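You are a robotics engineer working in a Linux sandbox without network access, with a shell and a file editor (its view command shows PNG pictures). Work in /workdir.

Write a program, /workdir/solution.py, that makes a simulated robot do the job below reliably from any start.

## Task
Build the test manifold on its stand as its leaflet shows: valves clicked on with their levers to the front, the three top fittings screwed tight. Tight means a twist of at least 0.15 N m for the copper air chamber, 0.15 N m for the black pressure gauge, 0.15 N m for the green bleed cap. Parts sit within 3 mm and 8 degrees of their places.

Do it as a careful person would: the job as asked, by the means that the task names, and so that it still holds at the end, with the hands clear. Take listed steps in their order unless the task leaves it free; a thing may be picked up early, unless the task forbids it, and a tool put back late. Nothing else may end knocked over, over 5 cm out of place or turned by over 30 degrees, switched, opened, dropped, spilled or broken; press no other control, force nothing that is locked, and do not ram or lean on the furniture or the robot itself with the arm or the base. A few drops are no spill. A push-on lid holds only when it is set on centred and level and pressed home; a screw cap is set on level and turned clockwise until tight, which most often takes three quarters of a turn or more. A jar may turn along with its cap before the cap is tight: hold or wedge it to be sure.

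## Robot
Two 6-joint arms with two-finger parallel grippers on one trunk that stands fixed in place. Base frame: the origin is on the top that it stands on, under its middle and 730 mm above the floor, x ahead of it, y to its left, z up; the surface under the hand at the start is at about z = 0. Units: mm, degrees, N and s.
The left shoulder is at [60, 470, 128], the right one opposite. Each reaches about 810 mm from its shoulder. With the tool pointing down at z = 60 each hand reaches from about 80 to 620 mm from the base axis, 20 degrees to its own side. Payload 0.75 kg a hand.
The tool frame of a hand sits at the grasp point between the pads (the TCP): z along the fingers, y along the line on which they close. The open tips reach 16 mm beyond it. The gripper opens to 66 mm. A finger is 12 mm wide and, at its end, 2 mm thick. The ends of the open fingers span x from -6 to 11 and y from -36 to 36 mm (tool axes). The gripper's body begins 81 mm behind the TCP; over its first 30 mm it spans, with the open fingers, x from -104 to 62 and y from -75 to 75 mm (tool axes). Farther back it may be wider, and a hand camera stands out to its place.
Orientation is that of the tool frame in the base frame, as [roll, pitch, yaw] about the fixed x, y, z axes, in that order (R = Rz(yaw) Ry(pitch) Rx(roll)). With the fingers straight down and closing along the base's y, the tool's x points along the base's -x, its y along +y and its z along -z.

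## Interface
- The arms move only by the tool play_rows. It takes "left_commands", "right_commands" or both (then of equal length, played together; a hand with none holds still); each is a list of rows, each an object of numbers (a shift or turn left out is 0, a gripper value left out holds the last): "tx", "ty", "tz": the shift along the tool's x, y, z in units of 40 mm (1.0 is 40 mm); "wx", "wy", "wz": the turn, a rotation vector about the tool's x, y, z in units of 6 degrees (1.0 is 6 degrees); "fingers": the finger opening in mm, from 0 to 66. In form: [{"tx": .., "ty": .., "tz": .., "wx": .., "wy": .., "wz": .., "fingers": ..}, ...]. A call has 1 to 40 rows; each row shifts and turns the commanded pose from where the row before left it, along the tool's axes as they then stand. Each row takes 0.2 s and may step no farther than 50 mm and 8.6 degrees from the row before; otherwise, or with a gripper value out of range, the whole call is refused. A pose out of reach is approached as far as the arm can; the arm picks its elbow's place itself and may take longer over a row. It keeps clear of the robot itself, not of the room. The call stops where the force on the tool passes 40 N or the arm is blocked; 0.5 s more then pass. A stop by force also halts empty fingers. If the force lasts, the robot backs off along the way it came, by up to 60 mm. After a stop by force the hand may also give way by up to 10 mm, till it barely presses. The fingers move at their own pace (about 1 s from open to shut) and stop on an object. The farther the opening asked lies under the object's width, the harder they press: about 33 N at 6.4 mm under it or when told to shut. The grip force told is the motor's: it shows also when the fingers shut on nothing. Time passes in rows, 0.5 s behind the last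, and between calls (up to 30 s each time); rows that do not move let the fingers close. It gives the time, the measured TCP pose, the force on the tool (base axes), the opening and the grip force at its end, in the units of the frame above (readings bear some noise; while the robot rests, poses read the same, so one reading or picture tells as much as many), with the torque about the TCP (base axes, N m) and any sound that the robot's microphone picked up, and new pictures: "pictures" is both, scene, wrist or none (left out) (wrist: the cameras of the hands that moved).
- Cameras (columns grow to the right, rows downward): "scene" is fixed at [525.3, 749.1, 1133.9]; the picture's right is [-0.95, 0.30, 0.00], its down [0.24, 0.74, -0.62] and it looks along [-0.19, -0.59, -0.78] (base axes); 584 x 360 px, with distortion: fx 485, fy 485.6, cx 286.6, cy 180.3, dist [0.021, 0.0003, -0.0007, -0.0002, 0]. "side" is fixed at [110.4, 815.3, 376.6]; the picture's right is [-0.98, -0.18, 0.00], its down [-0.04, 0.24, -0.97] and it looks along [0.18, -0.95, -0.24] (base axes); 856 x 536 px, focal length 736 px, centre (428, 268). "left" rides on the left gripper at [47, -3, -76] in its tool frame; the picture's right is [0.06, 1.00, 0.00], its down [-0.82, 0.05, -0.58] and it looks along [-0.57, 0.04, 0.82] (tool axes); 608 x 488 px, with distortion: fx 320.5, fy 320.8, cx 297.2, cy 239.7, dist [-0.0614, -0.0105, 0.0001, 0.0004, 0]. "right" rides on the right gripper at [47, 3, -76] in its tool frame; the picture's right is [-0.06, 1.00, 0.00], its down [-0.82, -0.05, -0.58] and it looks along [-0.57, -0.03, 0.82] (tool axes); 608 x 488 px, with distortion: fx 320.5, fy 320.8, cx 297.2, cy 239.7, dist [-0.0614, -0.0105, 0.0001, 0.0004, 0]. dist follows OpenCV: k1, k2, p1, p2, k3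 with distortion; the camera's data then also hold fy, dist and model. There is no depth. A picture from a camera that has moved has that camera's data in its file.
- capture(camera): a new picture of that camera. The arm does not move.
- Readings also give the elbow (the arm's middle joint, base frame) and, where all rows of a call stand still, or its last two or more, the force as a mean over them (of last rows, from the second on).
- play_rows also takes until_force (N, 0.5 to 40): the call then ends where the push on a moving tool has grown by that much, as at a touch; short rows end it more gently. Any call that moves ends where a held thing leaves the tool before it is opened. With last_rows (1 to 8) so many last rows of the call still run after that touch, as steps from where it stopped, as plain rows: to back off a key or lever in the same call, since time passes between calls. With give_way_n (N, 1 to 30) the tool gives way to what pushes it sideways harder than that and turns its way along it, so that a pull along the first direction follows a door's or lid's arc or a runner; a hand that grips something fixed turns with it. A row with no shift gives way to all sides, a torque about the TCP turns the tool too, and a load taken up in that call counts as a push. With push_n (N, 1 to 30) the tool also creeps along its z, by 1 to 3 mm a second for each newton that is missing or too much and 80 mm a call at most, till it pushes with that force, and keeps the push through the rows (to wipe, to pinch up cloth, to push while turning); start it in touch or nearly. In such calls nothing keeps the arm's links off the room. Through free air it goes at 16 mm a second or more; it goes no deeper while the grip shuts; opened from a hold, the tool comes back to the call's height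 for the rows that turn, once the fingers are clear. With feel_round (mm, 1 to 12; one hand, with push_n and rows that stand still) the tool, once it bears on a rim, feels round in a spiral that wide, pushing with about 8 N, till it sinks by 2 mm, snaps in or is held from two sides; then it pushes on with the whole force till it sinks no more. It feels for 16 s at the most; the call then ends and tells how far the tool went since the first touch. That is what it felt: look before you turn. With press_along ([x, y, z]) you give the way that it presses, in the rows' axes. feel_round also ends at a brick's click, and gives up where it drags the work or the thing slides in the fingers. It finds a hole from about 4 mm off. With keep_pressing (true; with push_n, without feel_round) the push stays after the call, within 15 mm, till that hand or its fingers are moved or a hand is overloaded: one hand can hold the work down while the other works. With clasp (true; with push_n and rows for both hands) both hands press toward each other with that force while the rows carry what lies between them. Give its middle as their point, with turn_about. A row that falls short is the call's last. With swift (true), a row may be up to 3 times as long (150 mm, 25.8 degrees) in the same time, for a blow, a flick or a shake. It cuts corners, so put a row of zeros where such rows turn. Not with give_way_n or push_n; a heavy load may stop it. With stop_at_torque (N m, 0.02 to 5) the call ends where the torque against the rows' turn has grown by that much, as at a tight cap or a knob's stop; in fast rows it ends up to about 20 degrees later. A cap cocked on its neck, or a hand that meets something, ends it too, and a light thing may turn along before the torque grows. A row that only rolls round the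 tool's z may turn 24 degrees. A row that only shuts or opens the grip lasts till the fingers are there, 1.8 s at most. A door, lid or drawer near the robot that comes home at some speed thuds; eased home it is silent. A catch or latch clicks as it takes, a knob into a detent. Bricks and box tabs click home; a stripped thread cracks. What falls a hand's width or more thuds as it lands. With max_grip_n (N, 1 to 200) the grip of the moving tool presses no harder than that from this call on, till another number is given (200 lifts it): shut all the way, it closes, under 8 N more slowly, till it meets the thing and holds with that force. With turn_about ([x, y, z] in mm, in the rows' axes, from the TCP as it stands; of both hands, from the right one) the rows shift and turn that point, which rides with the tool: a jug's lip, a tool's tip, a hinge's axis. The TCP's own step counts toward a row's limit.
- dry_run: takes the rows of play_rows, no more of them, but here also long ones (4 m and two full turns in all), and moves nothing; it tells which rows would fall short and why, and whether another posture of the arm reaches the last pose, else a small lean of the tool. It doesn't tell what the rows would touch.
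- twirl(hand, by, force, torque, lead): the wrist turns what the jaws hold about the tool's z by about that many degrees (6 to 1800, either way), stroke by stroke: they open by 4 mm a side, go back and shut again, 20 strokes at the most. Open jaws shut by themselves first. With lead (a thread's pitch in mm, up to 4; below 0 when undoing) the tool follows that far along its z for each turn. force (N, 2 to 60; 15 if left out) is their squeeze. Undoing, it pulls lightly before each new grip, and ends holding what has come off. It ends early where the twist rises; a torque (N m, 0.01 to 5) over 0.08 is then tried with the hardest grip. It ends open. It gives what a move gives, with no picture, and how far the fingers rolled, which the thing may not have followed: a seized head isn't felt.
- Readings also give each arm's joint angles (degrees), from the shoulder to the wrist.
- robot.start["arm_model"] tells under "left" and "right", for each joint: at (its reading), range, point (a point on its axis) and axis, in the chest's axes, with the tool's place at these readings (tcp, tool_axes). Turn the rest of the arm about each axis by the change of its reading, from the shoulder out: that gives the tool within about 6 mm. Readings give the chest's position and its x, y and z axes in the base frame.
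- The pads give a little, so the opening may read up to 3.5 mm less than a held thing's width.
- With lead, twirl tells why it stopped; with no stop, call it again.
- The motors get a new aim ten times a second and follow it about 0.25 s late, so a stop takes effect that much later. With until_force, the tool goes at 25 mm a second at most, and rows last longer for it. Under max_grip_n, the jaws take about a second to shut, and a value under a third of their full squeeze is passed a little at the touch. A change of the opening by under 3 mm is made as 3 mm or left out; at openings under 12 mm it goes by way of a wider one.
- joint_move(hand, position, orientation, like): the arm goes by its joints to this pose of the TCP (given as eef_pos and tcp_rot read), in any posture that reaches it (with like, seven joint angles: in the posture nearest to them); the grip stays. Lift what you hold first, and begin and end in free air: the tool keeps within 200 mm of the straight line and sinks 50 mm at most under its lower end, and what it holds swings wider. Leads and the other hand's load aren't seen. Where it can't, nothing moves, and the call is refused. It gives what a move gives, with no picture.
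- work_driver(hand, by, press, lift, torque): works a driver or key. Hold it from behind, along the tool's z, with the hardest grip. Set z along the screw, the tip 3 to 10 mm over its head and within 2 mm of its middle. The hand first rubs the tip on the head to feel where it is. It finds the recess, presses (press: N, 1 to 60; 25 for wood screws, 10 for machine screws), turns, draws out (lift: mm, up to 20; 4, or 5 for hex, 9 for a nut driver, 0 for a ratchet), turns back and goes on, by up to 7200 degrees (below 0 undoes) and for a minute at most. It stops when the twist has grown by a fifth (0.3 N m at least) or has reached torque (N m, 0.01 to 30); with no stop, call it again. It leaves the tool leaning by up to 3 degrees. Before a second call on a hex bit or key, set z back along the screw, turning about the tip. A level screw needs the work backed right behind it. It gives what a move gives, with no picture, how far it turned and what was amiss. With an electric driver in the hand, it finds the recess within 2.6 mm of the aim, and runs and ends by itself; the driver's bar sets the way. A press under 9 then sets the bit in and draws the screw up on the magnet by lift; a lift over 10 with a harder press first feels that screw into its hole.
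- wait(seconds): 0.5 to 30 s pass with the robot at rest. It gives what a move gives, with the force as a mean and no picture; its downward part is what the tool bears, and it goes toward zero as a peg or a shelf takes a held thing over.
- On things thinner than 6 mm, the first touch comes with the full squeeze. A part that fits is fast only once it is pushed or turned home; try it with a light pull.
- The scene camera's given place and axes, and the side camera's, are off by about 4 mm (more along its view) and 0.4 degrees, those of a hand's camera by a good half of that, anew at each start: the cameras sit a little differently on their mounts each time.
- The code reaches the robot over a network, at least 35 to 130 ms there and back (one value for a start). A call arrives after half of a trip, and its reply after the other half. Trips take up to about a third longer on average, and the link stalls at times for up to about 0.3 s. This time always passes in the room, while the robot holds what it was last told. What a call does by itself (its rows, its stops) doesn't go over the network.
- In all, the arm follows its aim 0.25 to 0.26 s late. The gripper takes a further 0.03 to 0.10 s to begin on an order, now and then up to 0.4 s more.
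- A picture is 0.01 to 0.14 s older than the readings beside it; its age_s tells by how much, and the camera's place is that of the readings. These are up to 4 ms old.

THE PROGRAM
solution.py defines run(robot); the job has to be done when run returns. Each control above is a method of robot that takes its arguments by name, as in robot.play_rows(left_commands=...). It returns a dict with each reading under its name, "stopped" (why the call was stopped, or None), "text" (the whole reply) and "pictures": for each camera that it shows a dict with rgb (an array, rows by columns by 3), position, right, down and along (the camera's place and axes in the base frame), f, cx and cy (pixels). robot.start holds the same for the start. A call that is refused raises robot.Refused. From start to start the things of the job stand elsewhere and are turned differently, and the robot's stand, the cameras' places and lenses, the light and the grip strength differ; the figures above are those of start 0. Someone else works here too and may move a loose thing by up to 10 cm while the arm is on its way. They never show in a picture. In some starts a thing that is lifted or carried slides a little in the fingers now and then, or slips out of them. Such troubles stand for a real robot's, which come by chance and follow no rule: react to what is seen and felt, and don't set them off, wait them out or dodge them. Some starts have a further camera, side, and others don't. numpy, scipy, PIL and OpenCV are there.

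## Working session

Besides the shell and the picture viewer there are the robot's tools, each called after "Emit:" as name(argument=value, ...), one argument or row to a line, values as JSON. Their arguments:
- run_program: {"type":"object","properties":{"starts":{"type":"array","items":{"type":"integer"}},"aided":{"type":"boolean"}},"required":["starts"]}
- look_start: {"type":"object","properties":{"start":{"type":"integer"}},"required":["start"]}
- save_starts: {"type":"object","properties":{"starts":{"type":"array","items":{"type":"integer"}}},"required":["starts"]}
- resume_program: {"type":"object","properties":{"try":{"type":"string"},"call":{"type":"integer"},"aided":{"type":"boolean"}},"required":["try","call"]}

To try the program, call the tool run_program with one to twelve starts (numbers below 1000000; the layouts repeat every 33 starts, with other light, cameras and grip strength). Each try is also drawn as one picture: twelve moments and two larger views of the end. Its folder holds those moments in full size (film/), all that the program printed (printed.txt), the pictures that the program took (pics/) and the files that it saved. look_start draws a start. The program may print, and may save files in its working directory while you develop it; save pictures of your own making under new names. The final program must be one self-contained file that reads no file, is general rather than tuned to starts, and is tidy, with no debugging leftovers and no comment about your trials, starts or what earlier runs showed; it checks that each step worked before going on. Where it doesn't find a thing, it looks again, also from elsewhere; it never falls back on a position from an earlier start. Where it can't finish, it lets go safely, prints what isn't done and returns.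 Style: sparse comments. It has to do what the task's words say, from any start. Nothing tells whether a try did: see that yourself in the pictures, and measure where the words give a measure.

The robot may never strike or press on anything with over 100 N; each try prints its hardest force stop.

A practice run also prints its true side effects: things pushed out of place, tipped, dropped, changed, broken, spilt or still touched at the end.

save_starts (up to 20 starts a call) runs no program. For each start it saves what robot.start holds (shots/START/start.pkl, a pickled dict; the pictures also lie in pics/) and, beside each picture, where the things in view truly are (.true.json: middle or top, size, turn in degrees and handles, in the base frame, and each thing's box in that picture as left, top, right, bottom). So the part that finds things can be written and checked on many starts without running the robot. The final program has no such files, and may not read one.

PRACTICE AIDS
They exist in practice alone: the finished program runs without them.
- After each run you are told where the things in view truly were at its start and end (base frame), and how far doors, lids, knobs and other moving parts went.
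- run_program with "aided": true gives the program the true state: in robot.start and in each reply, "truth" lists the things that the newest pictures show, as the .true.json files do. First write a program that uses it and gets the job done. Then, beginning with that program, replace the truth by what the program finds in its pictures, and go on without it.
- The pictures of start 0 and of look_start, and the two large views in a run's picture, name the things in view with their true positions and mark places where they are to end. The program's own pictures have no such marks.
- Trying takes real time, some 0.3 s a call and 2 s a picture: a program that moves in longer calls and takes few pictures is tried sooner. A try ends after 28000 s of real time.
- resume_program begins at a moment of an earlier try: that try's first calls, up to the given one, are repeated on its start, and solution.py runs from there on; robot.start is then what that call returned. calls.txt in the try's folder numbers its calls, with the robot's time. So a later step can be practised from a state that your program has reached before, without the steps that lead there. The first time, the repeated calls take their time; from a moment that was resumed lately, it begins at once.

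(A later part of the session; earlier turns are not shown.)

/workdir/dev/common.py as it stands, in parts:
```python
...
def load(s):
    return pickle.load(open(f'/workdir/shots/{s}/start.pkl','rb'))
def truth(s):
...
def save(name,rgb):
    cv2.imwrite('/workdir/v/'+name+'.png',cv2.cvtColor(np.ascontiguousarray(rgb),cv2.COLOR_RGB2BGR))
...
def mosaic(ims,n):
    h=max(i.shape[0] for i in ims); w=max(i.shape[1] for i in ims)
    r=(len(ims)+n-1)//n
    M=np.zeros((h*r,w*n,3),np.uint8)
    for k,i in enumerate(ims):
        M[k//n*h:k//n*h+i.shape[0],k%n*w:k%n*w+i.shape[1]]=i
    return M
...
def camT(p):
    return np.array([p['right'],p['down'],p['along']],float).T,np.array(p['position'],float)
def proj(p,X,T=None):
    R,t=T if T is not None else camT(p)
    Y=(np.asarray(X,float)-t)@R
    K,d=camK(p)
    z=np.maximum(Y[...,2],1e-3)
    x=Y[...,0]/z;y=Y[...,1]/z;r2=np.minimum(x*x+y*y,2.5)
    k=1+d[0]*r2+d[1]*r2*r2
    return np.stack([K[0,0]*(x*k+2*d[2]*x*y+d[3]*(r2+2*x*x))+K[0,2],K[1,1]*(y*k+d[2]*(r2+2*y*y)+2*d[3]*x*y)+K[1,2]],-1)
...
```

```bash
mkdir -p /workdir/src; cd /workdir/src; cat > a_geom.py <<'E'
import itertools
import math

import cv2
import numpy as np
from scipy.spatial.transform import Rotation

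EX, EY, EZ = np.eye(3)
DOWN = np.diag([-1.0, 1.0, -1.0])


def vec(*a):
    return np.array(a, float)


def norm(v):
    return float(np.linalg.norm(v))


def unit(v):
    v = np.asarray(v, float)
    return v / np.maximum(np.linalg.norm(v, axis=-1, keepdims=True), 1e-9)


def rotv(w):
    """Rotation matrix of a rotation vector in degrees."""
    return cv2.Rodrigues(np.radians(np.asarray(w, float)))[0]


def logr(R):
    return Rotation.from_matrix(R).as_rotvec(degrees=True)


def rx(a):
    c, s = math.cos(math.radians(a)), math.sin(math.radians(a))
    return np.array([[1, 0, 0], [0, c, -s], [0, s, c]])


def ry(a):
    c, s = math.cos(math.radians(a)), math.sin(math.radians(a))
    return np.array([[c, 0, s], [0, 1, 0], [-s, 0, c]])


def rz(a):
    c, s = math.cos(math.radians(a)), math.sin(math.radians(a))
    return np.array([[c, -s, 0], [s, c, 0], [0, 0, 1]])


def frame(R=None, p=(0, 0, 0)):
    T = np.eye(4)
    if R is not None:
        T[:3, :3] = R
    T[:3, 3] = p
    return T


def inv(T):
    return frame(T[:3, :3].T, -T[:3, :3].T @ T[:3, 3])


def apply(T, X):
    return np.asarray(X, float) @ T[:3, :3].T + T[:3, 3]


def shifted(T, d):
    return frame(T[:3, :3], T[:3, 3] + d)


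def turned(T, w, about):
    """T turned by the rotation vector w (base axes) about a point."""
    R = rotv(w)
    return frame(R, about - R @ about) @ T


def angle(a, b):
    return math.degrees(math.atan2(norm(np.cross(a, b)), float(np.dot(a, b))))


def swing(a, b):
    """The least rotation vector that takes direction a to b."""
    c = np.cross(a, b)
    if norm(c) < 1e-9:
        c = np.cross(a, EX if abs(unit(a)[0]) < 0.9 else EY)
    return unit(c) * angle(a, b)


def wrap(a, period=360.0):
    return (a + period / 2) % period - period / 2


def apart(A, B):
    return norm(A[:3, 3] - B[:3, 3]), norm(logr(A[:3, :3].T @ B[:3, :3]))


def between(A, B, s):
    R = A[:3, :3] @ rotv(s * logr(A[:3, :3].T @ B[:3, :3]))
    return frame(R, A[:3, 3] + s * (B[:3, 3] - A[:3, 3]))


# ---------------------------------------------------------------- kinematics

SHOULDER = {'left': vec(60, 470, 128), 'right': vec(60, -470, 128)}
SENSE = {'left': vec(-1, 1, 1, -1, 1, -1), 'right': np.ones(6)}
UPPER, FOREARM, HAND = vec(59.5, 0, 300), 300.0, 199.8
Q_LOW, Q_HIGH = vec(-175, -104, 16, -175, -105, -175), vec(175, 70, 178, 175, 126, 175)


def chain(side, q):
    """The tool's frame, and each joint's axis and a point on it."""
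    R1 = rz(q[0])
    R2 = R1 @ ry(q[1])
    R3 = R2 @ ry(q[2])
    R4 = R3 @ rz(q[3])
    R5 = R4 @ ry(q[4])
    base = SHOULDER[side]
    elbow = base + R2 @ UPPER
    wrist = elbow + FOREARM * R3[:, 2]
    axes = np.array([EZ, R1[:, 1], R1[:, 1], R3[:, 2], R4[:, 1], R5[:, 2]])
    points = np.array([base, base, elbow, wrist, wrist, wrist])
    return frame(R5 @ rz(q[5]), wrist + HAND * R5[:, 2]), axes, points


def forward(side, q):
    return chain(side, q)[0]


def jacobian(side, q):
    """Shift (mm) and turn (rad) of the tool per radian of each joint."""
    T, axes, points = chain(side, q)
    return np.vstack([np.cross(axes, T[:3, 3] - points).T, axes.T])


def inverse(side, T, near=None):
    """Joint angles for a pose, or None. Without near, the wrist is bent downward."""
    R = T[:3, :3]
    w = T[:3, 3] - HAND * R[:, 2] - SHOULDER[side]
    r, upper = math.hypot(w[0], w[1]), math.hypot(UPPER[0], UPPER[2])
    c = (r * r + w[2] ** 2 - upper ** 2 - FOREARM ** 2) / (2 * upper * FOREARM)
    if abs(c) > 1:
        return None
    bend, offset = math.acos(c), math.atan2(UPPER[0], UPPER[2])
    lean = math.atan2(r, w[2]) - math.atan2(FOREARM * math.sin(bend), upper + FOREARM * c)
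    q = [math.degrees(a) for a in (math.atan2(w[1], w[0]), lean - offset, bend + offset)]
    M = (rz(q[0]) @ ry(q[1] + q[2])).T @ R
    wrist = np.degrees([math.atan2(M[1, 2], M[0, 2]), math.acos(min(1.0, max(-1.0, M[2, 2]))),
                        math.atan2(M[2, 1], -M[2, 0])])
    if near is not None:
        flipped = vec(wrap(wrist[0] + 180), -wrist[1], wrap(wrist[2] + 180))
        if np.abs(wrap(flipped - near[3:])).sum() < np.abs(wrap(wrist - near[3:])).sum():
            wrist = flipped
    return np.concatenate([q, wrist])


def slack(q):
    """Degrees left to the nearest joint limit."""
    return -1.0 if q is None else float(min((q - Q_LOW).min(), (Q_HIGH - q).min()))

E
cd ../dev; cat > stiff.py <<'E'
import sys; sys.path.insert(0,'/workdir/src')
from common import *
from a_geom import *
L=pickle.load(open('../runs/003_start0/log.pkl','rb'))
E=[];TA=[]
for h,p,R,r in L:
    T=frame(Rot.from_euler('xyz',r[h+'_tcp_rot'],degrees=True).as_matrix(),r[h+'_eef_pos'])
    qr=np.delete(r[h+'_joint angles'],2)*SENSE[h]
    q=inverse(h,T); qc=inverse(h,frame(R,p))
    if qc is None or norm(p-T[:3,3])>10: continue
    J=jacobian(h,q);J[:3]/=1000
    tau=-J.T@np.r_[r[h+'_ft_force'],r[h+'_ft_torque']]
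    E.append(qc-q);TA.append(tau)
    if len(E)%3==0 or h=='right': print(h,(q-qr).round(2),(qc-q).round(2),tau.round(2))
E=np.array(E);TA=np.array(TA)
for j in range(6):
    k=np.polyfit(E[:,j],TA[:,j],1);print(j,k,np.std(TA[:,j]-np.polyval(k,E[:,j])),E[:,j].min(),E[:,j].max())
E
python3 stiff.py
```

```text
left [ 0.02 -0.03  0.04  0.07 -0.01 -0.06] [ 0.03  0.33 -0.62 -0.05  0.07  0.02] [-0.05  0.1  -0.94  0.03 -0.81 -0.01]
left [ 0.02  0.02  0.01  0.11  0.05 -0.06] [ 0.03 -0.05  0.4  -0.09 -0.14  0.02] [-0.1   0.65  0.79 -0.05  0.25  0.01]
left [ 0.02  0.1  -0.06 -0.02  0.06 -0.06] [ 0.37  0.19 -0.38 -0.04 -0.02  0.36] [ 0.01 -0.45 -1.35  0.02 -0.81  0.04]
left [-0.02  0.02  0.01 -0.01 -0.03 -0.1 ] [ 0.44  0.22 -0.45 -0.04  0.01  0.53] [ 0.02 -0.3  -1.2   0.01 -0.75  0.04]
left [-0.07  0.01  0.01  0.07  0.01 -0.03] [-0.14 -0.62  0.74 -0.13 -0.27 -0.06] [-0.08  0.18  0.99 -0.05  0.7  -0.02]
left [-0.03  0.02 -0.03  0.02 -0.04 -0.  ] [-0.21 -0.95  0.54 -0.1  -0.16 -0.23] [-0.21  0.4   1.36 -0.1   0.84 -0.  ]
left [-0.01 -0.03  0.03  0.02 -0.04  0.02] [ 0.29 -0.89  0.45 -0.08 -0.14  0.28] [ 0.04 -0.07  1.05  0.01  0.87  0.02]
left [ 0.03  0.01  0.01 -0.03 -0.05 -0.05] [ 0.29 -0.81  0.4  -0.02 -0.1   0.38] [0.09 0.25 1.34 0.07 0.9  0.06]
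left [-0.02 -0.08  0.03  0.06  0.02  0.01] [-0.19  0.26 -0.75 -0.12  0.19 -0.21] [-0.13 -0.44 -1.05 -0.11 -0.56 -0.02]
left [ 0.    0.01 -0.07 -0.01  0.01 -0.08] [-0.45  0.46 -0.52 -0.07 -0.01 -0.36] [-0.14 -0.39 -1.37 -0.11 -0.83 -0.04]
left [-0.   -0.02 -0.05  0.06  0.   -0.07] [-0.25  0.47 -0.86 -0.14  0.23 -0.27] [ 0.09 -0.59 -1.18  0.03 -0.57 -0.03]
left [ 0.02 -0.01 -0.04 -0.01  0.    0.05] [-0.27  0.48 -0.64 -0.07  0.08 -0.28] [-0.04 -0.79 -1.37 -0.02 -0.63 -0.03]
left [-0.04  0.06 -0.09  0.03  0.07 -0.02] [-0.21 -0.    0.59 -0.11 -0.24 -0.22] [-0.29  0.72  0.77 -0.13  0.14 -0.02]
left [-0.08  0.03 -0.03  0.02 -0.03 -0.06] [-0.17 -0.17  0.54 -0.09 -0.17 -0.18] [-0.26  0.55  1.04 -0.14  0.5  -0.05]
right [ 0.02  0.01 -0.02 -0.06 -0.01  0.01] [ 0.5   0.5  -0.19 -0.84  0.31  0.32] [-0.12  0.04  0.81 -0.12  0.52  0.01]
right [-0.01 -0.02  0.01  0.   -0.07  0.12] [ 0.02  0.57 -1.32 -1.2   0.23  0.49] [-0.16 -0.25 -0.9  -0.09 -0.53 -0.04]
right [-0.05  0.05 -0.06  0.03  0.01  0.02] [ 0.57  0.29 -0.88 -1.23  0.18  0.9 ] [ 0.27 -0.55 -1.43  0.16 -0.87  0.02]
right [ 0.01 -0.04  0.09 -0.04 -0.06  0.07] [ 0.66 -0.67 -0.16 -0.96  0.75  0.71] [0.07 0.28 1.29 0.06 0.82 0.04]
right [ 0.01  0.   -0.06 -0.01  0.05  0.03] [ 0.27  1.04 -0.44 -0.29  0.31  0.46] [ 0.25  0.17  0.09  0.12 -0.07  0.02]
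right [ 0.04  0.06 -0.07  0.03  0.08  0.13] [ 0.25  0.58 -0.43 -0.03  0.27 -0.55] [ 0.09  0.22  0.44 -0.    0.16 -0.04]
0 [0.33 0.02] 0.18273964880620167 -0.44762778985364804 0.6603836152067597
1 [-0.4  -0.03] 0.3267909222117141 -0.9777468141634795 1.0390732786557022
2 [1.57 0.11] 0.5629091990667006 -1.3226576901041796 0.7443175849415269
3 [0.02 0.02] 0.11249968535711208 -1.2337973949026613 -0.02089345436682323
4 [-1.   -0.04] 0.5851561111892264 -0.3516023259515748 0.7456885195346104
5 [ 0.08 -0.02] 0.021675638136279797 -0.5482475646950107 0.9026903774557926
```

```bash
cd /workdir; cat > dev/exp_cal.py <<'E'
import pickle, time
def read(r,h):
    return frame(Rotation.from_euler('xyz',r[h+'_tcp_rot'],degrees=True).as_matrix(),r[h+'_eef_pos'])
def to_rows(path):
    out=[]
    for A,B in zip(path,path[1:]):
        D=inv(A)@B; t=D[:3,3]/40; w=logr(D[:3,:3])/6
        out.append(dict(tx=t[0],ty=t[1],tz=t[2],wx=w[0],wy=w[1],wz=w[2]))
    return out
CORN=np.array([[x,y,z] for x in(-104,62) for y in(-75,75) for z in(-81,-130)]+[[0,36,16],[0,-36,16]])
def safe(h,q):
    if slack(q)<8 or abs(q[4])<20: return False
    T=forward(h,q);X=apply(T,CORN)
    return X[:,2].min()>(135 if X[:,1].max()>150 else 105) and (X[:,0]-np.minimum(X[:,2],265)*0.6).max()<540 and np.hypot(X[:,0]+20,X[:,1]).min()>130
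def run(robot):
    log=[];r=robot.start
    rng=np.random.default_rng(int(abs(r['left_eef_pos'][0])*10))
    cmd={h:frame(DOWN,read(r,h)[:3,3]) for h in SHOULDER}
    def go(h,q1,pic='none'):
        nonlocal r
        q0=inverse(h,cmd[h]);n=1
        while True:
            P=[forward(h,q0+(q1-q0)*s) for s in np.linspace(0,1,n+1)]
            if all(apart(a,b)[0]<45 and apart(a,b)[1]<8.2 for a,b in zip(P,P[1:])):break
            n+=1
        rw=to_rows(P)
        for i in range(0,len(rw),40):
            r=robot.play_rows(**{h+'_commands':rw[i:i+40]},pictures='none')
            if r['stopped'] or 'reach' in r['text']: print(r['text'])
        cmd[h]=P[-1]
        r=robot.play_rows(**{h+'_commands':[{}]},pictures=pic)
        log.append((h,q0,q1,r))
    park={h:inverse(h,frame(DOWN,(340,SHOULDER[h][1],280))) for h in SHOULDER}
    for h in SHOULDER: go(h,park[h])
    log.append(('scene',None,None,robot.capture(camera='scene')))
    for h in SHOULDER:
        k=0
        sy=np.sign(SHOULDER[h][1])
        while k<36:
            aim=vec(350,-90+sy*60,20)+rng.normal(0,1,3)*[40,70,0]
            d=unit(vec(*rng.normal(0,.6,2),1)+[-.1,sy*.3,0])
            c=aim+d*rng.uniform(200,380)
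            Rc=rotv(swing(EZ,-d))@rz(rng.uniform(-180,180))
            R=Rc@ry(35)
            T=frame(R,c-R@vec(47,0,-76))
            q=inverse(h,T)
            if q is None: continue
            q0=inverse(h,cmd[h])
            if not all(safe(h,q0+(q-q0)*s) for s in np.linspace(0.05,1,20)): continue
            go(h,q,'wrist');k+=1
            for j in range(2):
                q2=q+rng.normal(0,1.2,6)
                if k%3==0 and safe(h,q2): go(h,q2)
        go(h,inverse(h,frame(DOWN,(300,sy*200,280))))
        go(h,park[h])
    for h in SHOULDER:
        r=robot.joint_move(hand=h,position=[340,SHOULDER[h][1]*.8,280],orientation=[180,0,180]);print(r['text'])
    pickle.dump((robot.start,log),open('log.pkl','wb'))
E
cat src/a_geom.py dev/exp_cal.py > solution.py
```

```text
(no output)
```

Emit:
run_program(
  starts=[10,23,28],
)

```text
start 10: the program ran to its end; ended at 432 s after 246 calls; force stops 0; side effects: none; picture: runs/005_start10/film.png
truly, at the start (base frame, mm): copper pipe middle [504.0, 169.0, 62.0], turned -93.0 degrees; copper pipe middle [448.0, 172.0, 62.0], turned -93.0 degrees; copper pipe middle [392.0, 174.0, 62.0], turned -93.0 degrees; foam pipe sleeve middle [172.0, 41.0, 27.0], turned 141.0 degrees; foam pipe sleeve middle [257.0, 215.0, 39.0], turned 80.0 degrees; brass header middle [452.0, -74.0, 32.0], turned -75.0 degrees; red shut-off valve middle [331.0, 103.0, 26.0], turned -177.0 degrees; yellow shut-off valve middle [177.0, 128.0, 14.0], turned 85.0 degrees; blue shut-off valve middle [483.0, 88.0, 47.0], turned -93.0 degrees; copper air chamber middle [133.0, -266.0, 18.0], turned 124.0 degrees; black pressure gauge middle [270.0, -50.0, 19.0], turned 45.0 degrees; green bleed cap middle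 [170.0, -115.0, 14.0], turned 89.0 degrees; pipe peg board middle [387.0, 135.0, 15.0], turned -93.0 degrees; blue touch-up pot middle [355.0, 375.0, 24.0], turned -90.0 degrees; fittings peg board middle [291.0, -347.0, 11.0], turned -105.0 degrees; owners label middle [470.0, 385.0, 75.0], turned -90.0 degrees
truly, at the end (base frame, mm): copper pipe middle [504.0, 169.0, 62.0], turned -93.0 degrees; copper pipe middle [448.0, 172.0, 62.0], turned -93.0 degrees; copper pipe middle [392.0, 174.0, 62.0], turned -93.0 degrees; foam pipe sleeve middle [172.0, 41.0, 27.0], turned 141.0 degrees; foam pipe sleeve middle [257.0, 215.0, 39.0], turned 80.0 degrees; brass header middle [452.0, -74.0, 32.0], turned -75.0 degrees; red shut-off valve middle [331.0, 103.0, 26.0], turned -177.0 degrees; yellow shut-off valve middle [177.0, 128.0, 14.0], turned 85.0 degrees; blue shut-off valve middle [483.0, 88.0, 47.0], turned -93.0 degrees; copper air chamber middle [133.0, -266.0, 18.0], turned 124.0 degrees; black pressure gauge middle [270.0, -50.0, 19.0], turned 45.0 degrees; green bleed cap middle [170.0, -115.0, 14.0], turned 89.0 degrees; owners label middle [470.0, 385.0, 75.0], turned -90.0 degrees; blue touch-up pot middle [355.0, 375.0, 24.0], turned -90.0 degrees; green touch-up pot middle [355.0, 465.0, 24.0], turned -90.0 degrees; red key box middle [260.0, 375.0, 15.0], turned -87.0 degrees
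time: 430.9
left_eef_pos: [338.4, 378.4, 274.8]
left_tcp_rot: [179.6, -1.1, 179.6]
left_ft_force: [-1.2, 1.1, -0.4]
left_ft_torque: [0.02, 0.0, -0.06]
left_finger_gap: 66.0
left_finger_force: 0.0
left_joint angles: [18.2, -11.2, 0.0, 93.5, 0.0, 99.0, 17.8]
left_elbow: [60.0, 470.1, 433.9]
right_eef_pos: [344.8, -469.3, 284.7]
right_tcp_rot: [179.8, -1.0, -179.4]
right_ft_force: [2.9, 0.6, 1.7]
right_ft_torque: [-0.02, 0.0, -0.02]
right_finger_gap: 66.0
right_finger_force: 0.0
right_joint angles: [0.1, -12.6, 0.0, 92.9, 0.1, 100.8, -0.6]
right_elbow: [52.8, -470.1, 434.0]
chest position: [0.0, 0.0, 127.9]
chest axes: [[1.0, 0.0, 0.0], [0.0, 1.0, 0.0], [0.0, 0.0, 1.0]]
time: 432.1
left_eef_pos: [338.6, 378.3, 274.8]
left_tcp_rot: [179.6, -1.1, 179.7]
left_ft_force: [-1.1, 0.9, -0.6]
left_ft_torque: [0.0, 0.04, -0.04]
left_finger_gap: 66.0
left_finger_force: 0.1
left_joint angles: [18.3, -11.2, 0.0, 93.4, 0.0, 98.9, 17.9]
left_elbow: [60.0, 470.1, 433.9]
right_eef_pos: [339.6, -377.2, 277.8]
right_tcp_rot: [-179.9, -0.5, -179.7]
right_ft_force: [0.0, -0.4, 0.4]
right_ft_torque: [0.04, 0.01, 0.02]
right_finger_gap: 66.0
right_finger_force: 0.1
right_joint angles: [18.3, -11.3, 0.0, 92.9, 0.1, 98.9, 18.0]
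right_elbow: [60.0, -469.8, 434.1]
chest position: [0.0, 0.0, 127.9]
chest axes: [[1.0, 0.0, 0.0], [0.0, 1.0, 0.0], [0.0, 0.0, 1.0]]

start 23: the program ran to its end; ended at 400 s after 243 calls; force stops 0; side effects: none; picture: runs/005_start23/film.png
truly, at the start (base frame, mm): copper pipe middle [432.0, 207.0, 62.0], turned -105.0 degrees; copper pipe middle [378.0, 221.0, 62.0], turned -105.0 degrees; copper pipe middle [324.0, 235.0, 62.0], turned -105.0 degrees; foam pipe sleeve middle [521.0, 213.0, 16.0], turned -95.0 degrees; foam pipe sleeve middle [430.0, 298.0, 16.0], turned -17.0 degrees; brass header middle [149.0, -86.0, 32.0], turned 109.0 degrees; red shut-off valve middle [378.0, 157.0, 26.0], turned 134.0 degrees; yellow shut-off valve middle [278.0, 189.0, 26.0], turned 58.0 degrees; blue shut-off valve middle [459.0, 123.0, 20.0], turned -67.0 degrees; copper air chamber middle [281.0, -336.0, 26.0], turned -37.0 degrees; black pressure gauge middle [185.0, -298.0, 19.0], turned -166.0 degrees; green bleed cap middle [344.0, -444.0, 26.0], turned 69.0 degrees; pipe peg board middle [311.0, 197.0, 15.0], turned -105.0 degrees; blue touch-up pot middle [355.0, 375.0, 24.0], turned -90.0 degrees; red key box middle [260.0, 375.0, 15.0], turned -87.0 degrees; owners label middle [470.0, 385.0, 75.0], turned -90.0 degrees
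truly, at the end (base frame, mm): copper pipe middle [432.0, 207.0, 62.0], turned -105.0 degrees; copper pipe middle [378.0, 221.0, 62.0], turned -105.0 degrees; copper pipe middle [324.0, 235.0, 62.0], turned -105.0 degrees; foam pipe sleeve middle [521.0, 213.0, 16.0], turned -95.0 degrees; foam pipe sleeve middle [430.0, 298.0, 16.0], turned -17.0 degrees; brass header middle [149.0, -86.0, 32.0], turned 109.0 degrees; red shut-off valve middle [378.0, 157.0, 26.0], turned 134.0 degrees; yellow shut-off valve middle [278.0, 189.0, 26.0], turned 58.0 degrees; blue shut-off valve middle [459.0, 123.0, 20.0], turned -67.0 degrees; copper air chamber middle [281.0, -336.0, 26.0], turned -37.0 degrees; black pressure gauge middle [185.0, -298.0, 19.0], turned -166.0 degrees; green bleed cap middle [344.0, -444.0, 26.0], turned 69.0 degrees; owners label middle [470.0, 385.0, 75.0], turned -90.0 degrees; blue touch-up pot middle [355.0, 375.0, 24.0], turned -90.0 degrees; green touch-up pot middle [355.0, 465.0, 24.0], turned -90.0 degrees; fittings peg board middle [340.0, -368.0, 11.0], turned -110.0 degrees
time: 399.2
left_eef_pos: [337.5, 378.3, 274.0]
left_tcp_rot: [179.6, -1.3, 179.9]
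left_ft_force: [-2.1, 1.4, -1.8]
left_ft_torque: [-0.02, 0.03, -0.07]
left_finger_gap: 66.0
left_finger_force: 0.1
left_joint angles: [18.3, -11.3, 0.0, 93.7, 0.0, 99.0, 18.2]
left_elbow: [60.0, 469.9, 433.9]
right_eef_pos: [344.1, -466.7, 281.7]
right_tcp_rot: [179.9, -1.0, -179.4]
right_ft_force: [2.7, 0.0, 1.6]
right_ft_torque: [-0.04, 0.06, -0.05]
right_finger_gap: 66.0
right_finger_force: 0.0
right_joint angles: [0.6, -12.8, 0.0, 93.7, 0.1, 100.2, 0.0]
right_elbow: [52.0, -470.0, 434.1]
chest position: [-0.0, -0.0, 127.9]
chest axes: [[1.0, 0.0, 0.0], [0.0, 1.0, 0.0], [0.0, 0.0, 1.0]]
time: 400.3
left_eef_pos: [337.7, 378.3, 274.2]
left_tcp_rot: [179.5, -1.2, 180.0]
left_ft_force: [-2.0, 0.9, -1.6]
left_ft_torque: [0.0, 0.02, -0.02]
left_finger_gap: 66.0
left_finger_force: 0.1
left_joint angles: [18.3, -11.3, 0.0, 93.6, 0.0, 99.0, 18.2]
left_elbow: [60.0, 469.9, 433.9]
right_eef_pos: [338.4, -377.9, 275.1]
right_tcp_rot: [-179.8, -1.0, -179.8]
right_ft_force: [-0.8, -1.3, -0.1]
right_ft_torque: [-0.01, 0.06, 0.05]
right_finger_gap: 66.0
right_finger_force: 0.0
right_joint angles: [18.2, -11.3, 0.0, 93.4, 0.1, 98.9, 18.0]
right_elbow: [60.0, -470.0, 434.2]
chest position: [-0.0, -0.0, 127.9]
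chest axes: [[1.0, 0.0, 0.0], [0.0, 1.0, 0.0], [0.0, 0.0, 1.0]]

start 28: the program ran to its end; ended at 493 s after 251 calls; force stops 0; side effects: none; picture: runs/005_start28/film.png
truly, at the start (base frame, mm): copper pipe middle [393.0, 238.0, 62.0], turned -73.0 degrees; copper pipe middle [339.0, 221.0, 62.0], turned -73.0 degrees; copper pipe middle [286.0, 205.0, 62.0], turned -73.0 degrees; foam pipe sleeve middle [148.0, 246.0, 16.0], turned 19.0 degrees; foam pipe sleeve middle [260.0, -76.0, 27.0], turned 123.0 degrees; brass header middle [375.0, -457.0, 32.0], turned -161.0 degrees; red shut-off valve middle [349.0, 94.0, 22.0], turned -85.0 degrees; yellow shut-off valve middle [154.0, 60.0, 19.0], turned -121.0 degrees; blue shut-off valve middle [401.0, 155.0, 47.0], turned -73.0 degrees; copper air chamber middle [480.0, -228.0, 18.0], turned -174.0 degrees; black pressure gauge middle [247.0, -174.0, 19.0], turned 21.0 degrees; green bleed cap middle [497.0, -95.0, 14.0], turned 44.0 degrees; owners label middle [470.0, 385.0, 75.0], turned -90.0 degrees; blue touch-up pot middle [355.0, 375.0, 24.0], turned -90.0 degrees; pipe peg board middle [295.0, 166.0, 15.0], turned -73.0 degrees; red key box middle [260.0, 375.0, 15.0], turned -87.0 degrees
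truly, at the end (base frame, mm): copper pipe middle [393.0, 238.0, 62.0], turned -73.0 degrees; copper pipe middle [339.0, 221.0, 62.0], turned -73.0 degrees; copper pipe middle [286.0, 205.0, 62.0], turned -73.0 degrees; foam pipe sleeve middle [148.0, 246.0, 16.0], turned 19.0 degrees; foam pipe sleeve middle [260.0, -76.0, 27.0], turned 123.0 degrees; brass header middle [375.0, -457.0, 32.0], turned -161.0 degrees; red shut-off valve middle [349.0, 94.0, 22.0], turned -85.0 degrees; yellow shut-off valve middle [154.0, 60.0, 19.0], turned -121.0 degrees; blue shut-off valve middle [401.0, 155.0, 47.0], turned -73.0 degrees; copper air chamber middle [480.0, -228.0, 18.0], turned -174.0 degrees; black pressure gauge middle [247.0, -174.0, 19.0], turned 21.0 degrees; green bleed cap middle [497.0, -95.0, 14.0], turned 44.0 degrees; owners label middle [470.0, 385.0, 75.0], turned -90.0 degrees; blue touch-up pot middle [355.0, 375.0, 24.0], turned -90.0 degrees; green touch-up pot middle [355.0, 465.0, 24.0], turned -90.0 degrees; red key box middle [260.0, 375.0, 15.0], turned -87.0 degrees
time: 492.1
left_eef_pos: [337.7, 378.5, 273.8]
left_tcp_rot: [179.7, -1.3, -180.0]
left_ft_force: [-2.0, 1.3, -1.5]
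left_ft_torque: [0.02, 0.02, -0.05]
left_finger_gap: 65.9
left_finger_force: 0.1
left_joint angles: [18.2, -11.3, 0.0, 93.7, 0.1, 98.9, 18.1]
left_elbow: [60.1, 470.1, 434.0]
right_eef_pos: [345.0, -468.9, 281.3]
right_tcp_rot: [179.6, -1.2, -179.6]
right_ft_force: [2.1, 0.7, 1.5]
right_ft_torque: [-0.03, 0.04, -0.08]
right_finger_gap: 65.9
right_finger_force: 0.0
right_joint angles: [0.0, -12.5, 0.0, 93.5, 0.4, 100.3, -0.4]
right_elbow: [53.0, -469.9, 434.0]
chest position: [-0.0, -0.0, 128.0]
chest axes: [[1.0, 0.0, 0.0], [0.0, 1.0, 0.0], [0.0, 0.0, 1.0]]
time: 493.2
left_eef_pos: [338.0, 378.4, 273.9]
left_tcp_rot: [179.7, -1.2, 180.0]
left_ft_force: [-2.3, 1.2, -1.4]
left_ft_torque: [0.04, 0.04, -0.04]
left_finger_gap: 65.9
left_finger_force: 0.1
left_joint angles: [18.2, -11.3, 0.0, 93.7, 0.1, 98.9, 18.2]
left_elbow: [60.1, 470.1, 434.0]
right_eef_pos: [337.9, -377.6, 274.3]
right_tcp_rot: [-179.6, -1.2, -179.8]
right_ft_force: [-2.1, -0.7, -0.8]
right_ft_torque: [-0.01, 0.06, 0.02]
right_finger_gap: 65.9
right_finger_force: 0.1
right_joint angles: [18.4, -11.2, 0.0, 93.6, 0.0, 99.0, 18.1]
right_elbow: [59.9, -469.8, 434.0]
chest position: [-0.0, -0.0, 128.0]
chest axes: [[1.0, 0.0, 0.0], [0.0, 1.0, 0.0], [0.0, 0.0, 1.0]]
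```

```bash
ls -la --time-style=full-iso /workdir/runs/*/log.pkl
```

```text
-rw-r--r-- 1 agent agent 11564811 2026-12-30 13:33:15.859773836 +0000 /workdir/runs/003_start0/log.pkl
-rw-r--r-- 1 agent agent 68803374 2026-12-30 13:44:56.471799443 +0000 /workdir/runs/005_start10/log.pkl
-rw-r--r-- 1 agent agent 68801362 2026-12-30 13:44:37.223798739 +0000 /workdir/runs/005_start23/log.pkl
-rw-r--r-- 1 agent agent 68807822 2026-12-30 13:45:31.651800729 +0000 /workdir/runs/005_start28/log.pkl
```

```bash
cd /workdir/dev; cat > stiff2.py <<'E'
import sys; sys.path.insert(0,'/workdir/src')
from common import *
from a_geom import *
from scipy.optimize import least_squares
def read(r,h): return frame(Rot.from_euler('xyz',r[h+'_tcp_rot'],degrees=True).as_matrix(),r[h+'_eef_pos'])
def grav(h,q):
    T,ax,pt=chain(h,q)
    B=[pt[2]-pt[1],pt[3]-pt[2],T[:3,2]*200,T[:3,0]*200]  # lever vectors
    G=np.zeros((6,4))
    for j in range(6):
        for k,b in enumerate(B):
            if (k==0 and j<=1) or (k==1 and j<=2) or k>=2: G[j,k]=np.cross(b,-EZ)@ax[j]/1000
    return G
for s in (10,23,28):
  st,L=pickle.load(open(f'../runs/005_start{s}/log.pkl','rb'))
  for h in ('left','right'):
    D=[(q0,q1,r) for hh,q0,q1,r in L if hh==h]
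    def build(x):
        o=[]
        for q0,q1,r in D:
            q=inverse(h,read(r,h),q1);qc=inverse(h,shifted(forward(h,q1),x),q1)
            if qc is None or q is None: continue
            o.append((qc-q,np.tanh((q1-q0)/.5),grav(h,q),q,r))
        return o
    def fit(x,ret=False):
        o=build(x);out=[];co=[]
        for j in range(6):
            y=np.array([a[0][j] for a in o]);A=np.array([[a[1][j],a[2][j]@[.6,.6,.6,0],a[2][j,3]] for a in o])
            c=np.linalg.lstsq(A,y,rcond=1e-4)[0];out.append(y-A@c);co.append(c)
        return (np.array(co),np.array(out),o) if ret else np.concatenate(out)
    x=least_squares(fit,np.zeros(3),diff_step=None,x_scale=1).x
    co,out,o=fit(x,True)
    print(s,h,'init off',x.round(1),'dead',co[:,0].round(2),'sag',co[:,1].round(2),co[:,2].round(2),'res',out.std(1).round(2))
    # force model
    A=[];y=[]
    for e,sg,G,q,r in o:
        J=jacobian(h,q)[:3]/1000
        A.append(-np.linalg.pinv(J.T)@np.c_[np.diag(e),G@[.6,.6,.6,0]]);y.append(r[h+'_mean force'])
    A=np.concatenate(A);y=np.concatenate(y);c=np.linalg.lstsq(A,y,rcond=None)[0];print('    K',c.round(2),np.std(y),np.std(y-A@c))
    A=[];y=[]
    for e,sg,G,q,r in o:
        J=jacobian(h,q);J[:3]/=1000
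        A.append((-np.linalg.inv(J.T)@np.c_[np.diag(e),G@[.6,.6,.6,0]])[:3]);y.append(r[h+'_mean force'])
    A=np.concatenate(A);y=np.concatenate(y);c=np.linalg.lstsq(A,y,rcond=None)[0];print('    K6',c.round(2),np.std(y),np.std(y-A@c))
E
python3 stiff2.py
```

```text
10 left init off [1.8 1.7 7.8] dead [0.25 0.57 0.45 0.09 0.08 0.37] sag [ 0.   -3.47 -2.24 -4.6  -4.61  0.  ] [0.   0.54 0.32 0.31 0.43 0.15] res [0.13 0.29 0.35 0.22 0.24 0.26]
    K [0.28 1.27 2.06 0.48 1.69 0.   4.09] 2.2839375775413457 1.3766865893701303
    K6 [ 0.05  0.54  0.62 -0.03 -1.42  0.    2.2 ] 2.2839375775413457 1.1871458207951135
10 right init off [ 2.4 -2.6  8.5] dead [0.24 0.47 0.52 0.17 0.11 0.2 ] sag [ 0.   -2.75 -3.2  -1.82 -3.45  0.  ] [ 0.    0.39  0.18 -0.03  0.76 -1.05] res [0.14 0.29 0.31 0.18 0.2  0.2 ]
    K [ 0.15  1.21  1.82  0.22  0.75 -0.    3.53] 2.0973840995460336 1.2442353939263167
    K6 [ 0.03  0.48  0.5   0.41 -0.77 -0.17  1.54] 2.0973840995460336 1.060707908401305
23 left init off [2.9 0.6 7.8] dead [0.27 0.52 0.47 0.13 0.02 0.29] sag [ 0.   -2.85 -3.98 -5.91 -2.68  0.  ] [ 0.   -0.3   0.9   0.47 -0.08  0.35] res [0.22 0.4  0.48 0.15 0.31 0.26]
    K [ 0.06  1.31  1.01  0.1   0.53 -0.    3.71] 2.2228714979470166 1.6274906310657102
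    K6 [ 0.23  0.46  0.18  0.13 -0.82 -0.21  0.63] 2.2228714979470166 1.7073180614522945
23 right init off [ 2.4 -3.2  8.7] dead [0.33 0.4  0.35 0.09 0.06 0.37] sag [ 0.   -2.8  -2.58 -2.23 -0.21  0.  ] [ 0.    1.01 -0.27 -0.09 -0.98 -1.07] res [0.31 0.29 0.27 0.19 0.28 0.29]
    K [-0.09  0.81  1.24  0.11  0.41 -0.    2.27] 1.481042077694098 1.1037889878357887
    K6 [ 0.07  0.58  0.65 -0.15 -0.12 -0.02  1.36] 1.481042077694098 0.9780940477192174
28 left init off [0.9 0.9 7.2] dead [0.28 0.49 0.41 0.15 0.11 0.3 ] sag [ 0.   -2.95 -2.94 -4.45 -5.71  0.  ] [ 0.    0.19  1.86  0.41 -0.01 -0.81] res [0.14 0.33 0.39 0.18 0.22 0.25]
    K [-0.11  1.16  1.43 -0.89  1.06  0.    3.31] 1.9656357265586646 1.1289988611163755
    K6 [ 0.21  0.3   0.26  0.37 -0.58 -0.27  0.73] 1.9656357265586646 1.460901370852728
28 right init off [ 2.7 -2.6  7.6] dead [0.24 0.41 0.36 0.18 0.12 0.3 ] sag [ 0.   -2.47 -1.66 -0.32 -1.97  0.  ] [ 0.    0.32  0.52 -0.7  -0.14  0.01] res [0.18 0.27 0.3  0.21 0.24 0.22]
    K [-0.01  0.95  1.68  0.16  1.24 -0.    2.08] 1.6546553956625114 1.1737719129642348
    K6 [-0.    0.23  0.35  0.11 -0.93  0.01  0.73] 1.6546553956625114 1.2919271869645454
```

```bash
cd /workdir/dev; cat > sfm.py <<'E'
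import sys; sys.path.insert(0,'/workdir/src')
from common import *
from a_geom import *
from scipy.optimize import least_squares
from scipy.sparse import lil_matrix
def read(r,h): return frame(Rot.from_euler('xyz',r[h+'_tcp_rot'],degrees=True).as_matrix(),r[h+'_eef_pos'])
s=int(sys.argv[1])
st,L=pickle.load(open(f'../runs/005_start{s}/log.pkl','rb'))
P=[(h,r,r['pictures'][h],q1-q0) for h,q0,q1,r in L if h!='scene' and r.get('pictures') and h in r['pictures']]
FM={}
for h in SHOULDER:
    A=np.array([p['rgb'].astype(np.float32).mean(2) for hh,r,p,_ in P if hh==h])
    FM[h]=cv2.dilate((np.percentile(A,80,axis=0)<75).astype(np.uint8),np.ones((13,13)))
sift=cv2.SIFT_create(contrastThreshold=0.012,edgeThreshold=8)
F=[]
for h,r,p,_ in P:
    R,t=camT(p)
    I,J=np.meshgrid(np.arange(900),np.arange(600))
    X=np.stack([620-J,400.-I,0*I],-1)
    m=proj(p,X).astype(np.float32)
    Y=(X-t)@R
    g=cv2.remap(cv2.GaussianBlur(p['rgb'],(0,0),.7),m[...,0],m[...,1],cv2.INTER_LINEAR)
    ok=cv2.remap(1-FM[h],m[...,0],m[...,1],cv2.INTER_NEAREST)*(Y[...,2]>30)*(np.linalg.norm(Y,axis=-1)**2/t[2]<800)*(np.hypot(Y[...,0],Y[...,1])<1.25*Y[...,2])
    ok=cv2.erode(ok.astype(np.uint8),np.ones((11,11)))
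    g=np.log(g.astype(np.float32).mean(2)+5);g=np.clip((cv2.GaussianBlur(g,(0,0),1)-cv2.GaussianBlur(g,(0,0),15))*500+128,0,255).astype(np.uint8)
    k,d=sift.detectAndCompute(g,ok)
    u=np.array([a.pt for a in k]).reshape(-1,2);W=np.c_[620-u[:,1],400-u[:,0],0*u[:,0]]
    F.append((W,d,unit((W-t)@R)))
print(np.array([len(f[0]) for f in F]))
M=[]
bf=cv2.BFMatcher()
for i in range(len(P)):
    for j in range(i):
        if len(F[i][0])<10 or len(F[j][0])<10: continue
        m=[a for a,b in bf.knnMatch(F[i][1],F[j][1],k=2) if a.distance<.8*b.distance and norm(F[i][0][a.queryIdx]-F[j][0][a.trainIdx])<70]
        if len(m)<10: continue
        a=np.array([x.queryIdx for x in m]);b=np.array([x.trainIdx for x in m])
        H,inl=cv2.findHomography(F[i][0][a,:2],F[j][0][b,:2],cv2.RANSAC,1.5)
        if H is None or inl.sum()<10: continue
        inl=np.flatnonzero(inl);inl=inl[np.random.permutation(len(inl))[:25]]
        for k in inl: M.append((i,j,*F[i][2][a[k]],*F[j][2][b[k]]))
M=np.array(M);print(len(M),np.bincount(M[:,:2].astype(int).ravel(),minlength=len(P)))
i=M[:,0].astype(int);j=M[:,1].astype(int)
R0=np.array([camT(p[2])[0] for p in P]);t0=np.array([camT(p[2])[1] for p in P]);n=len(P)
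def cams(x):
    x=x.reshape(n,6);return Rot.from_rotvec(x[:,:3],degrees=True).as_matrix()@R0,t0+x[:,3:]
def res(x):
    R,t=cams(x)
    a=np.einsum('nij,nj->ni',R[i],M[:,2:5]);b=np.einsum('nij,nj->ni',R[j],M[:,5:8])
    A=t[i]-a*(t[i,2]/a[:,2])[:,None];B=t[j]-b*(t[j,2]/b[:,2])[:,None]
    return np.r_[((A-B)[:,:2]/(t[i,2]+t[j,2])[:,None]*500).ravel(),(x.reshape(n,6)/[20,20,20,30,30,30]).ravel()]
S=lil_matrix((2*len(M)+6*n,6*n),dtype=int)
for k in range(6):
    for c in (0,1): S[2*np.arange(len(M))+c,6*i+k]=1;S[2*np.arange(len(M))+c,6*j+k]=1
S[2*len(M)+np.arange(6*n),np.arange(6*n)]=1
S=S.tocsr()
from scipy.optimize._numdiff import approx_derivative,group_columns
import scipy.sparse as sp
gc=group_columns(S)
x=np.zeros(6*n)
for it,sc in enumerate([20,10,5,3,2,1,1,.7,.7,.7,.7,.7,.7,.7,.7]):
    r=res(x);J=approx_derivative(res,x,sparsity=(S,gc),method='2-point',abs_step=1e-4)
    e=np.linalg.norm(r[:2*len(M)].reshape(-1,2),axis=1);w=np.r_[np.repeat(1/(1+(e/sc)**2)**1.5,2),np.ones(6*n)]
    JW=J.T@sp.diags(w);x=x-np.linalg.solve((JW@J).toarray(),JW@r)
print('med',np.median(e),(e<1.5).mean())
cnt=np.bincount(np.r_[i[e<1.5],j[e<1.5]],minlength=n)
R,t=cams(x)
pickle.dump([(p[0],p[1],p[3],frame(R[k],t[k]),cnt[k]) for k,p in enumerate(P)],open(f'sfm{s}.pkl','wb'))
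acc=[]
for k,(h,r,p,_) in enumerate(P):
    if cnt[k]<60: continue
    I,J=np.meshgrid(np.arange(900),np.arange(600));X=np.stack([620-J,400.-I,0*I],-1)
    m=proj(p,X,(R[k],t[k])).astype(np.float32);Y=(X-t[k])@R[k]
    ok=cv2.remap(1-FM[h],m[...,0],m[...,1],cv2.INTER_NEAREST)*(Y[...,2]>30)*(np.hypot(Y[...,0],Y[...,1])<1.25*Y[...,2])
    acc.append((cv2.remap(p['rgb'],m[...,0],m[...,1],cv2.INTER_LINEAR),ok*(t[k][2]/np.linalg.norm(Y,axis=-1)**2)**3))
w=sum(a[1] for a in acc)+1e-20
save('a',(sum(a[0]*a[1][...,None] for a in acc)/w[...,None]).astype(np.uint8))
E
time python3 sfm.py 10
```

```text
[195 270 172 113 145  50 176 367 238 127 135 172 165 201 232 226 142 148 105 359 278 245 221 182 192 143 169 229 222 259 168 260 215 319 151 235 209 156 210  91 158  90 122 125 208  69  94 152 127
 208 327 313 198 200 133 119  97 185  70 209 120 164 116 110 104 365 149 226 331 231  79 332]
302 [ 0  0  0  0 10  0  0 24 23  0  0  0 12 10  0 10  0  0  0  0  0 34 37 12  0  0 10  0 27  0  0  0  0  0  0  0 14  0 28  0  0  0  0  0  0 12  0  0  0  0 57  0  0 24  0  0 10  0  0 39  0  0 10 14 23 24
  0  0 28 31  0 81]
med 0.44853675164554546 0.9437086092715232
real	0m12.318s
user	0m13.706s
sys	0m1.532s
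```

View /workdir/v/a.png

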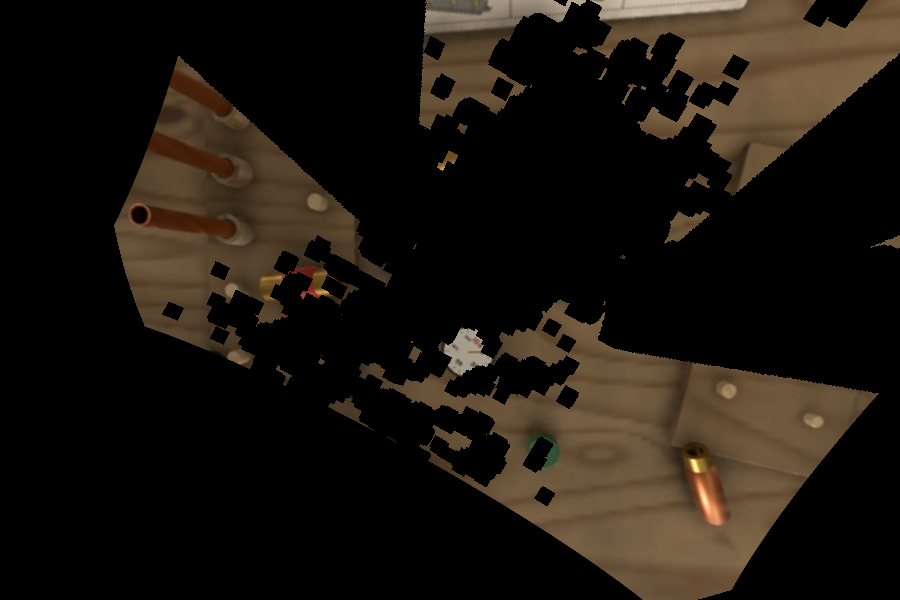

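```bash
cd /workdir/dev; cat >> common.py <<'E'
def calpics(s):
    st,L=pickle.load(open(f'/workdir/runs/005_start{s}/log.pkl','rb'))
    return [(h,r,r['pictures'][h],q1-q0) for h,q0,q1,r in L if h!='scene' and r.get('pictures') and h in r['pictures']]
E
python3 -c "
from common import *
ims=[]
for s,names in ((10,['red sh','blue sh','brass','foam']),(28,['red sh','green bl','copper air','black']),(23,['brass','blue sh','yellow'])):
  P=calpics(s);T=truth(s)
  for nm in names:
    t=[t for t in T if t['name'].startswith(nm)][0];c=np.array(t['centre'])
    cand=[]
    for k,(h,r,p,_) in enumerate(P):
        u=proj(p,c);d=(c-p['position'])@p['along']
        if d>50 and 60<u[0]<548 and 40<u[1]<450 and (u[1]<150 or abs(u[0]-300)<60): cand.append((d,k,u))
    cand.sort(key=lambda a:a[0])
    for d,k,u in cand[:2]:
        w=int(320/d*(130 if nm=='brass' else 70))
        im=cv2.getRectSubPix(P[k][2]['rgb'],(2*w,2*w),(float(u[0]),float(u[1])))
        im=np.clip(cv2.resize(im,(300,300),interpolation=cv2.INTER_CUBIC)*1.3,0,255).astype(np.uint8);cv2.putText(im,'%d:%d d%d'%(s,k,d),(3,15),0,.5,(255,255,255));cv2.circle(im,(150,150),3,(0,255,255));ims.append(im)
save('a',mosaic(ims,6))
"
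```

```text
(no output)
```

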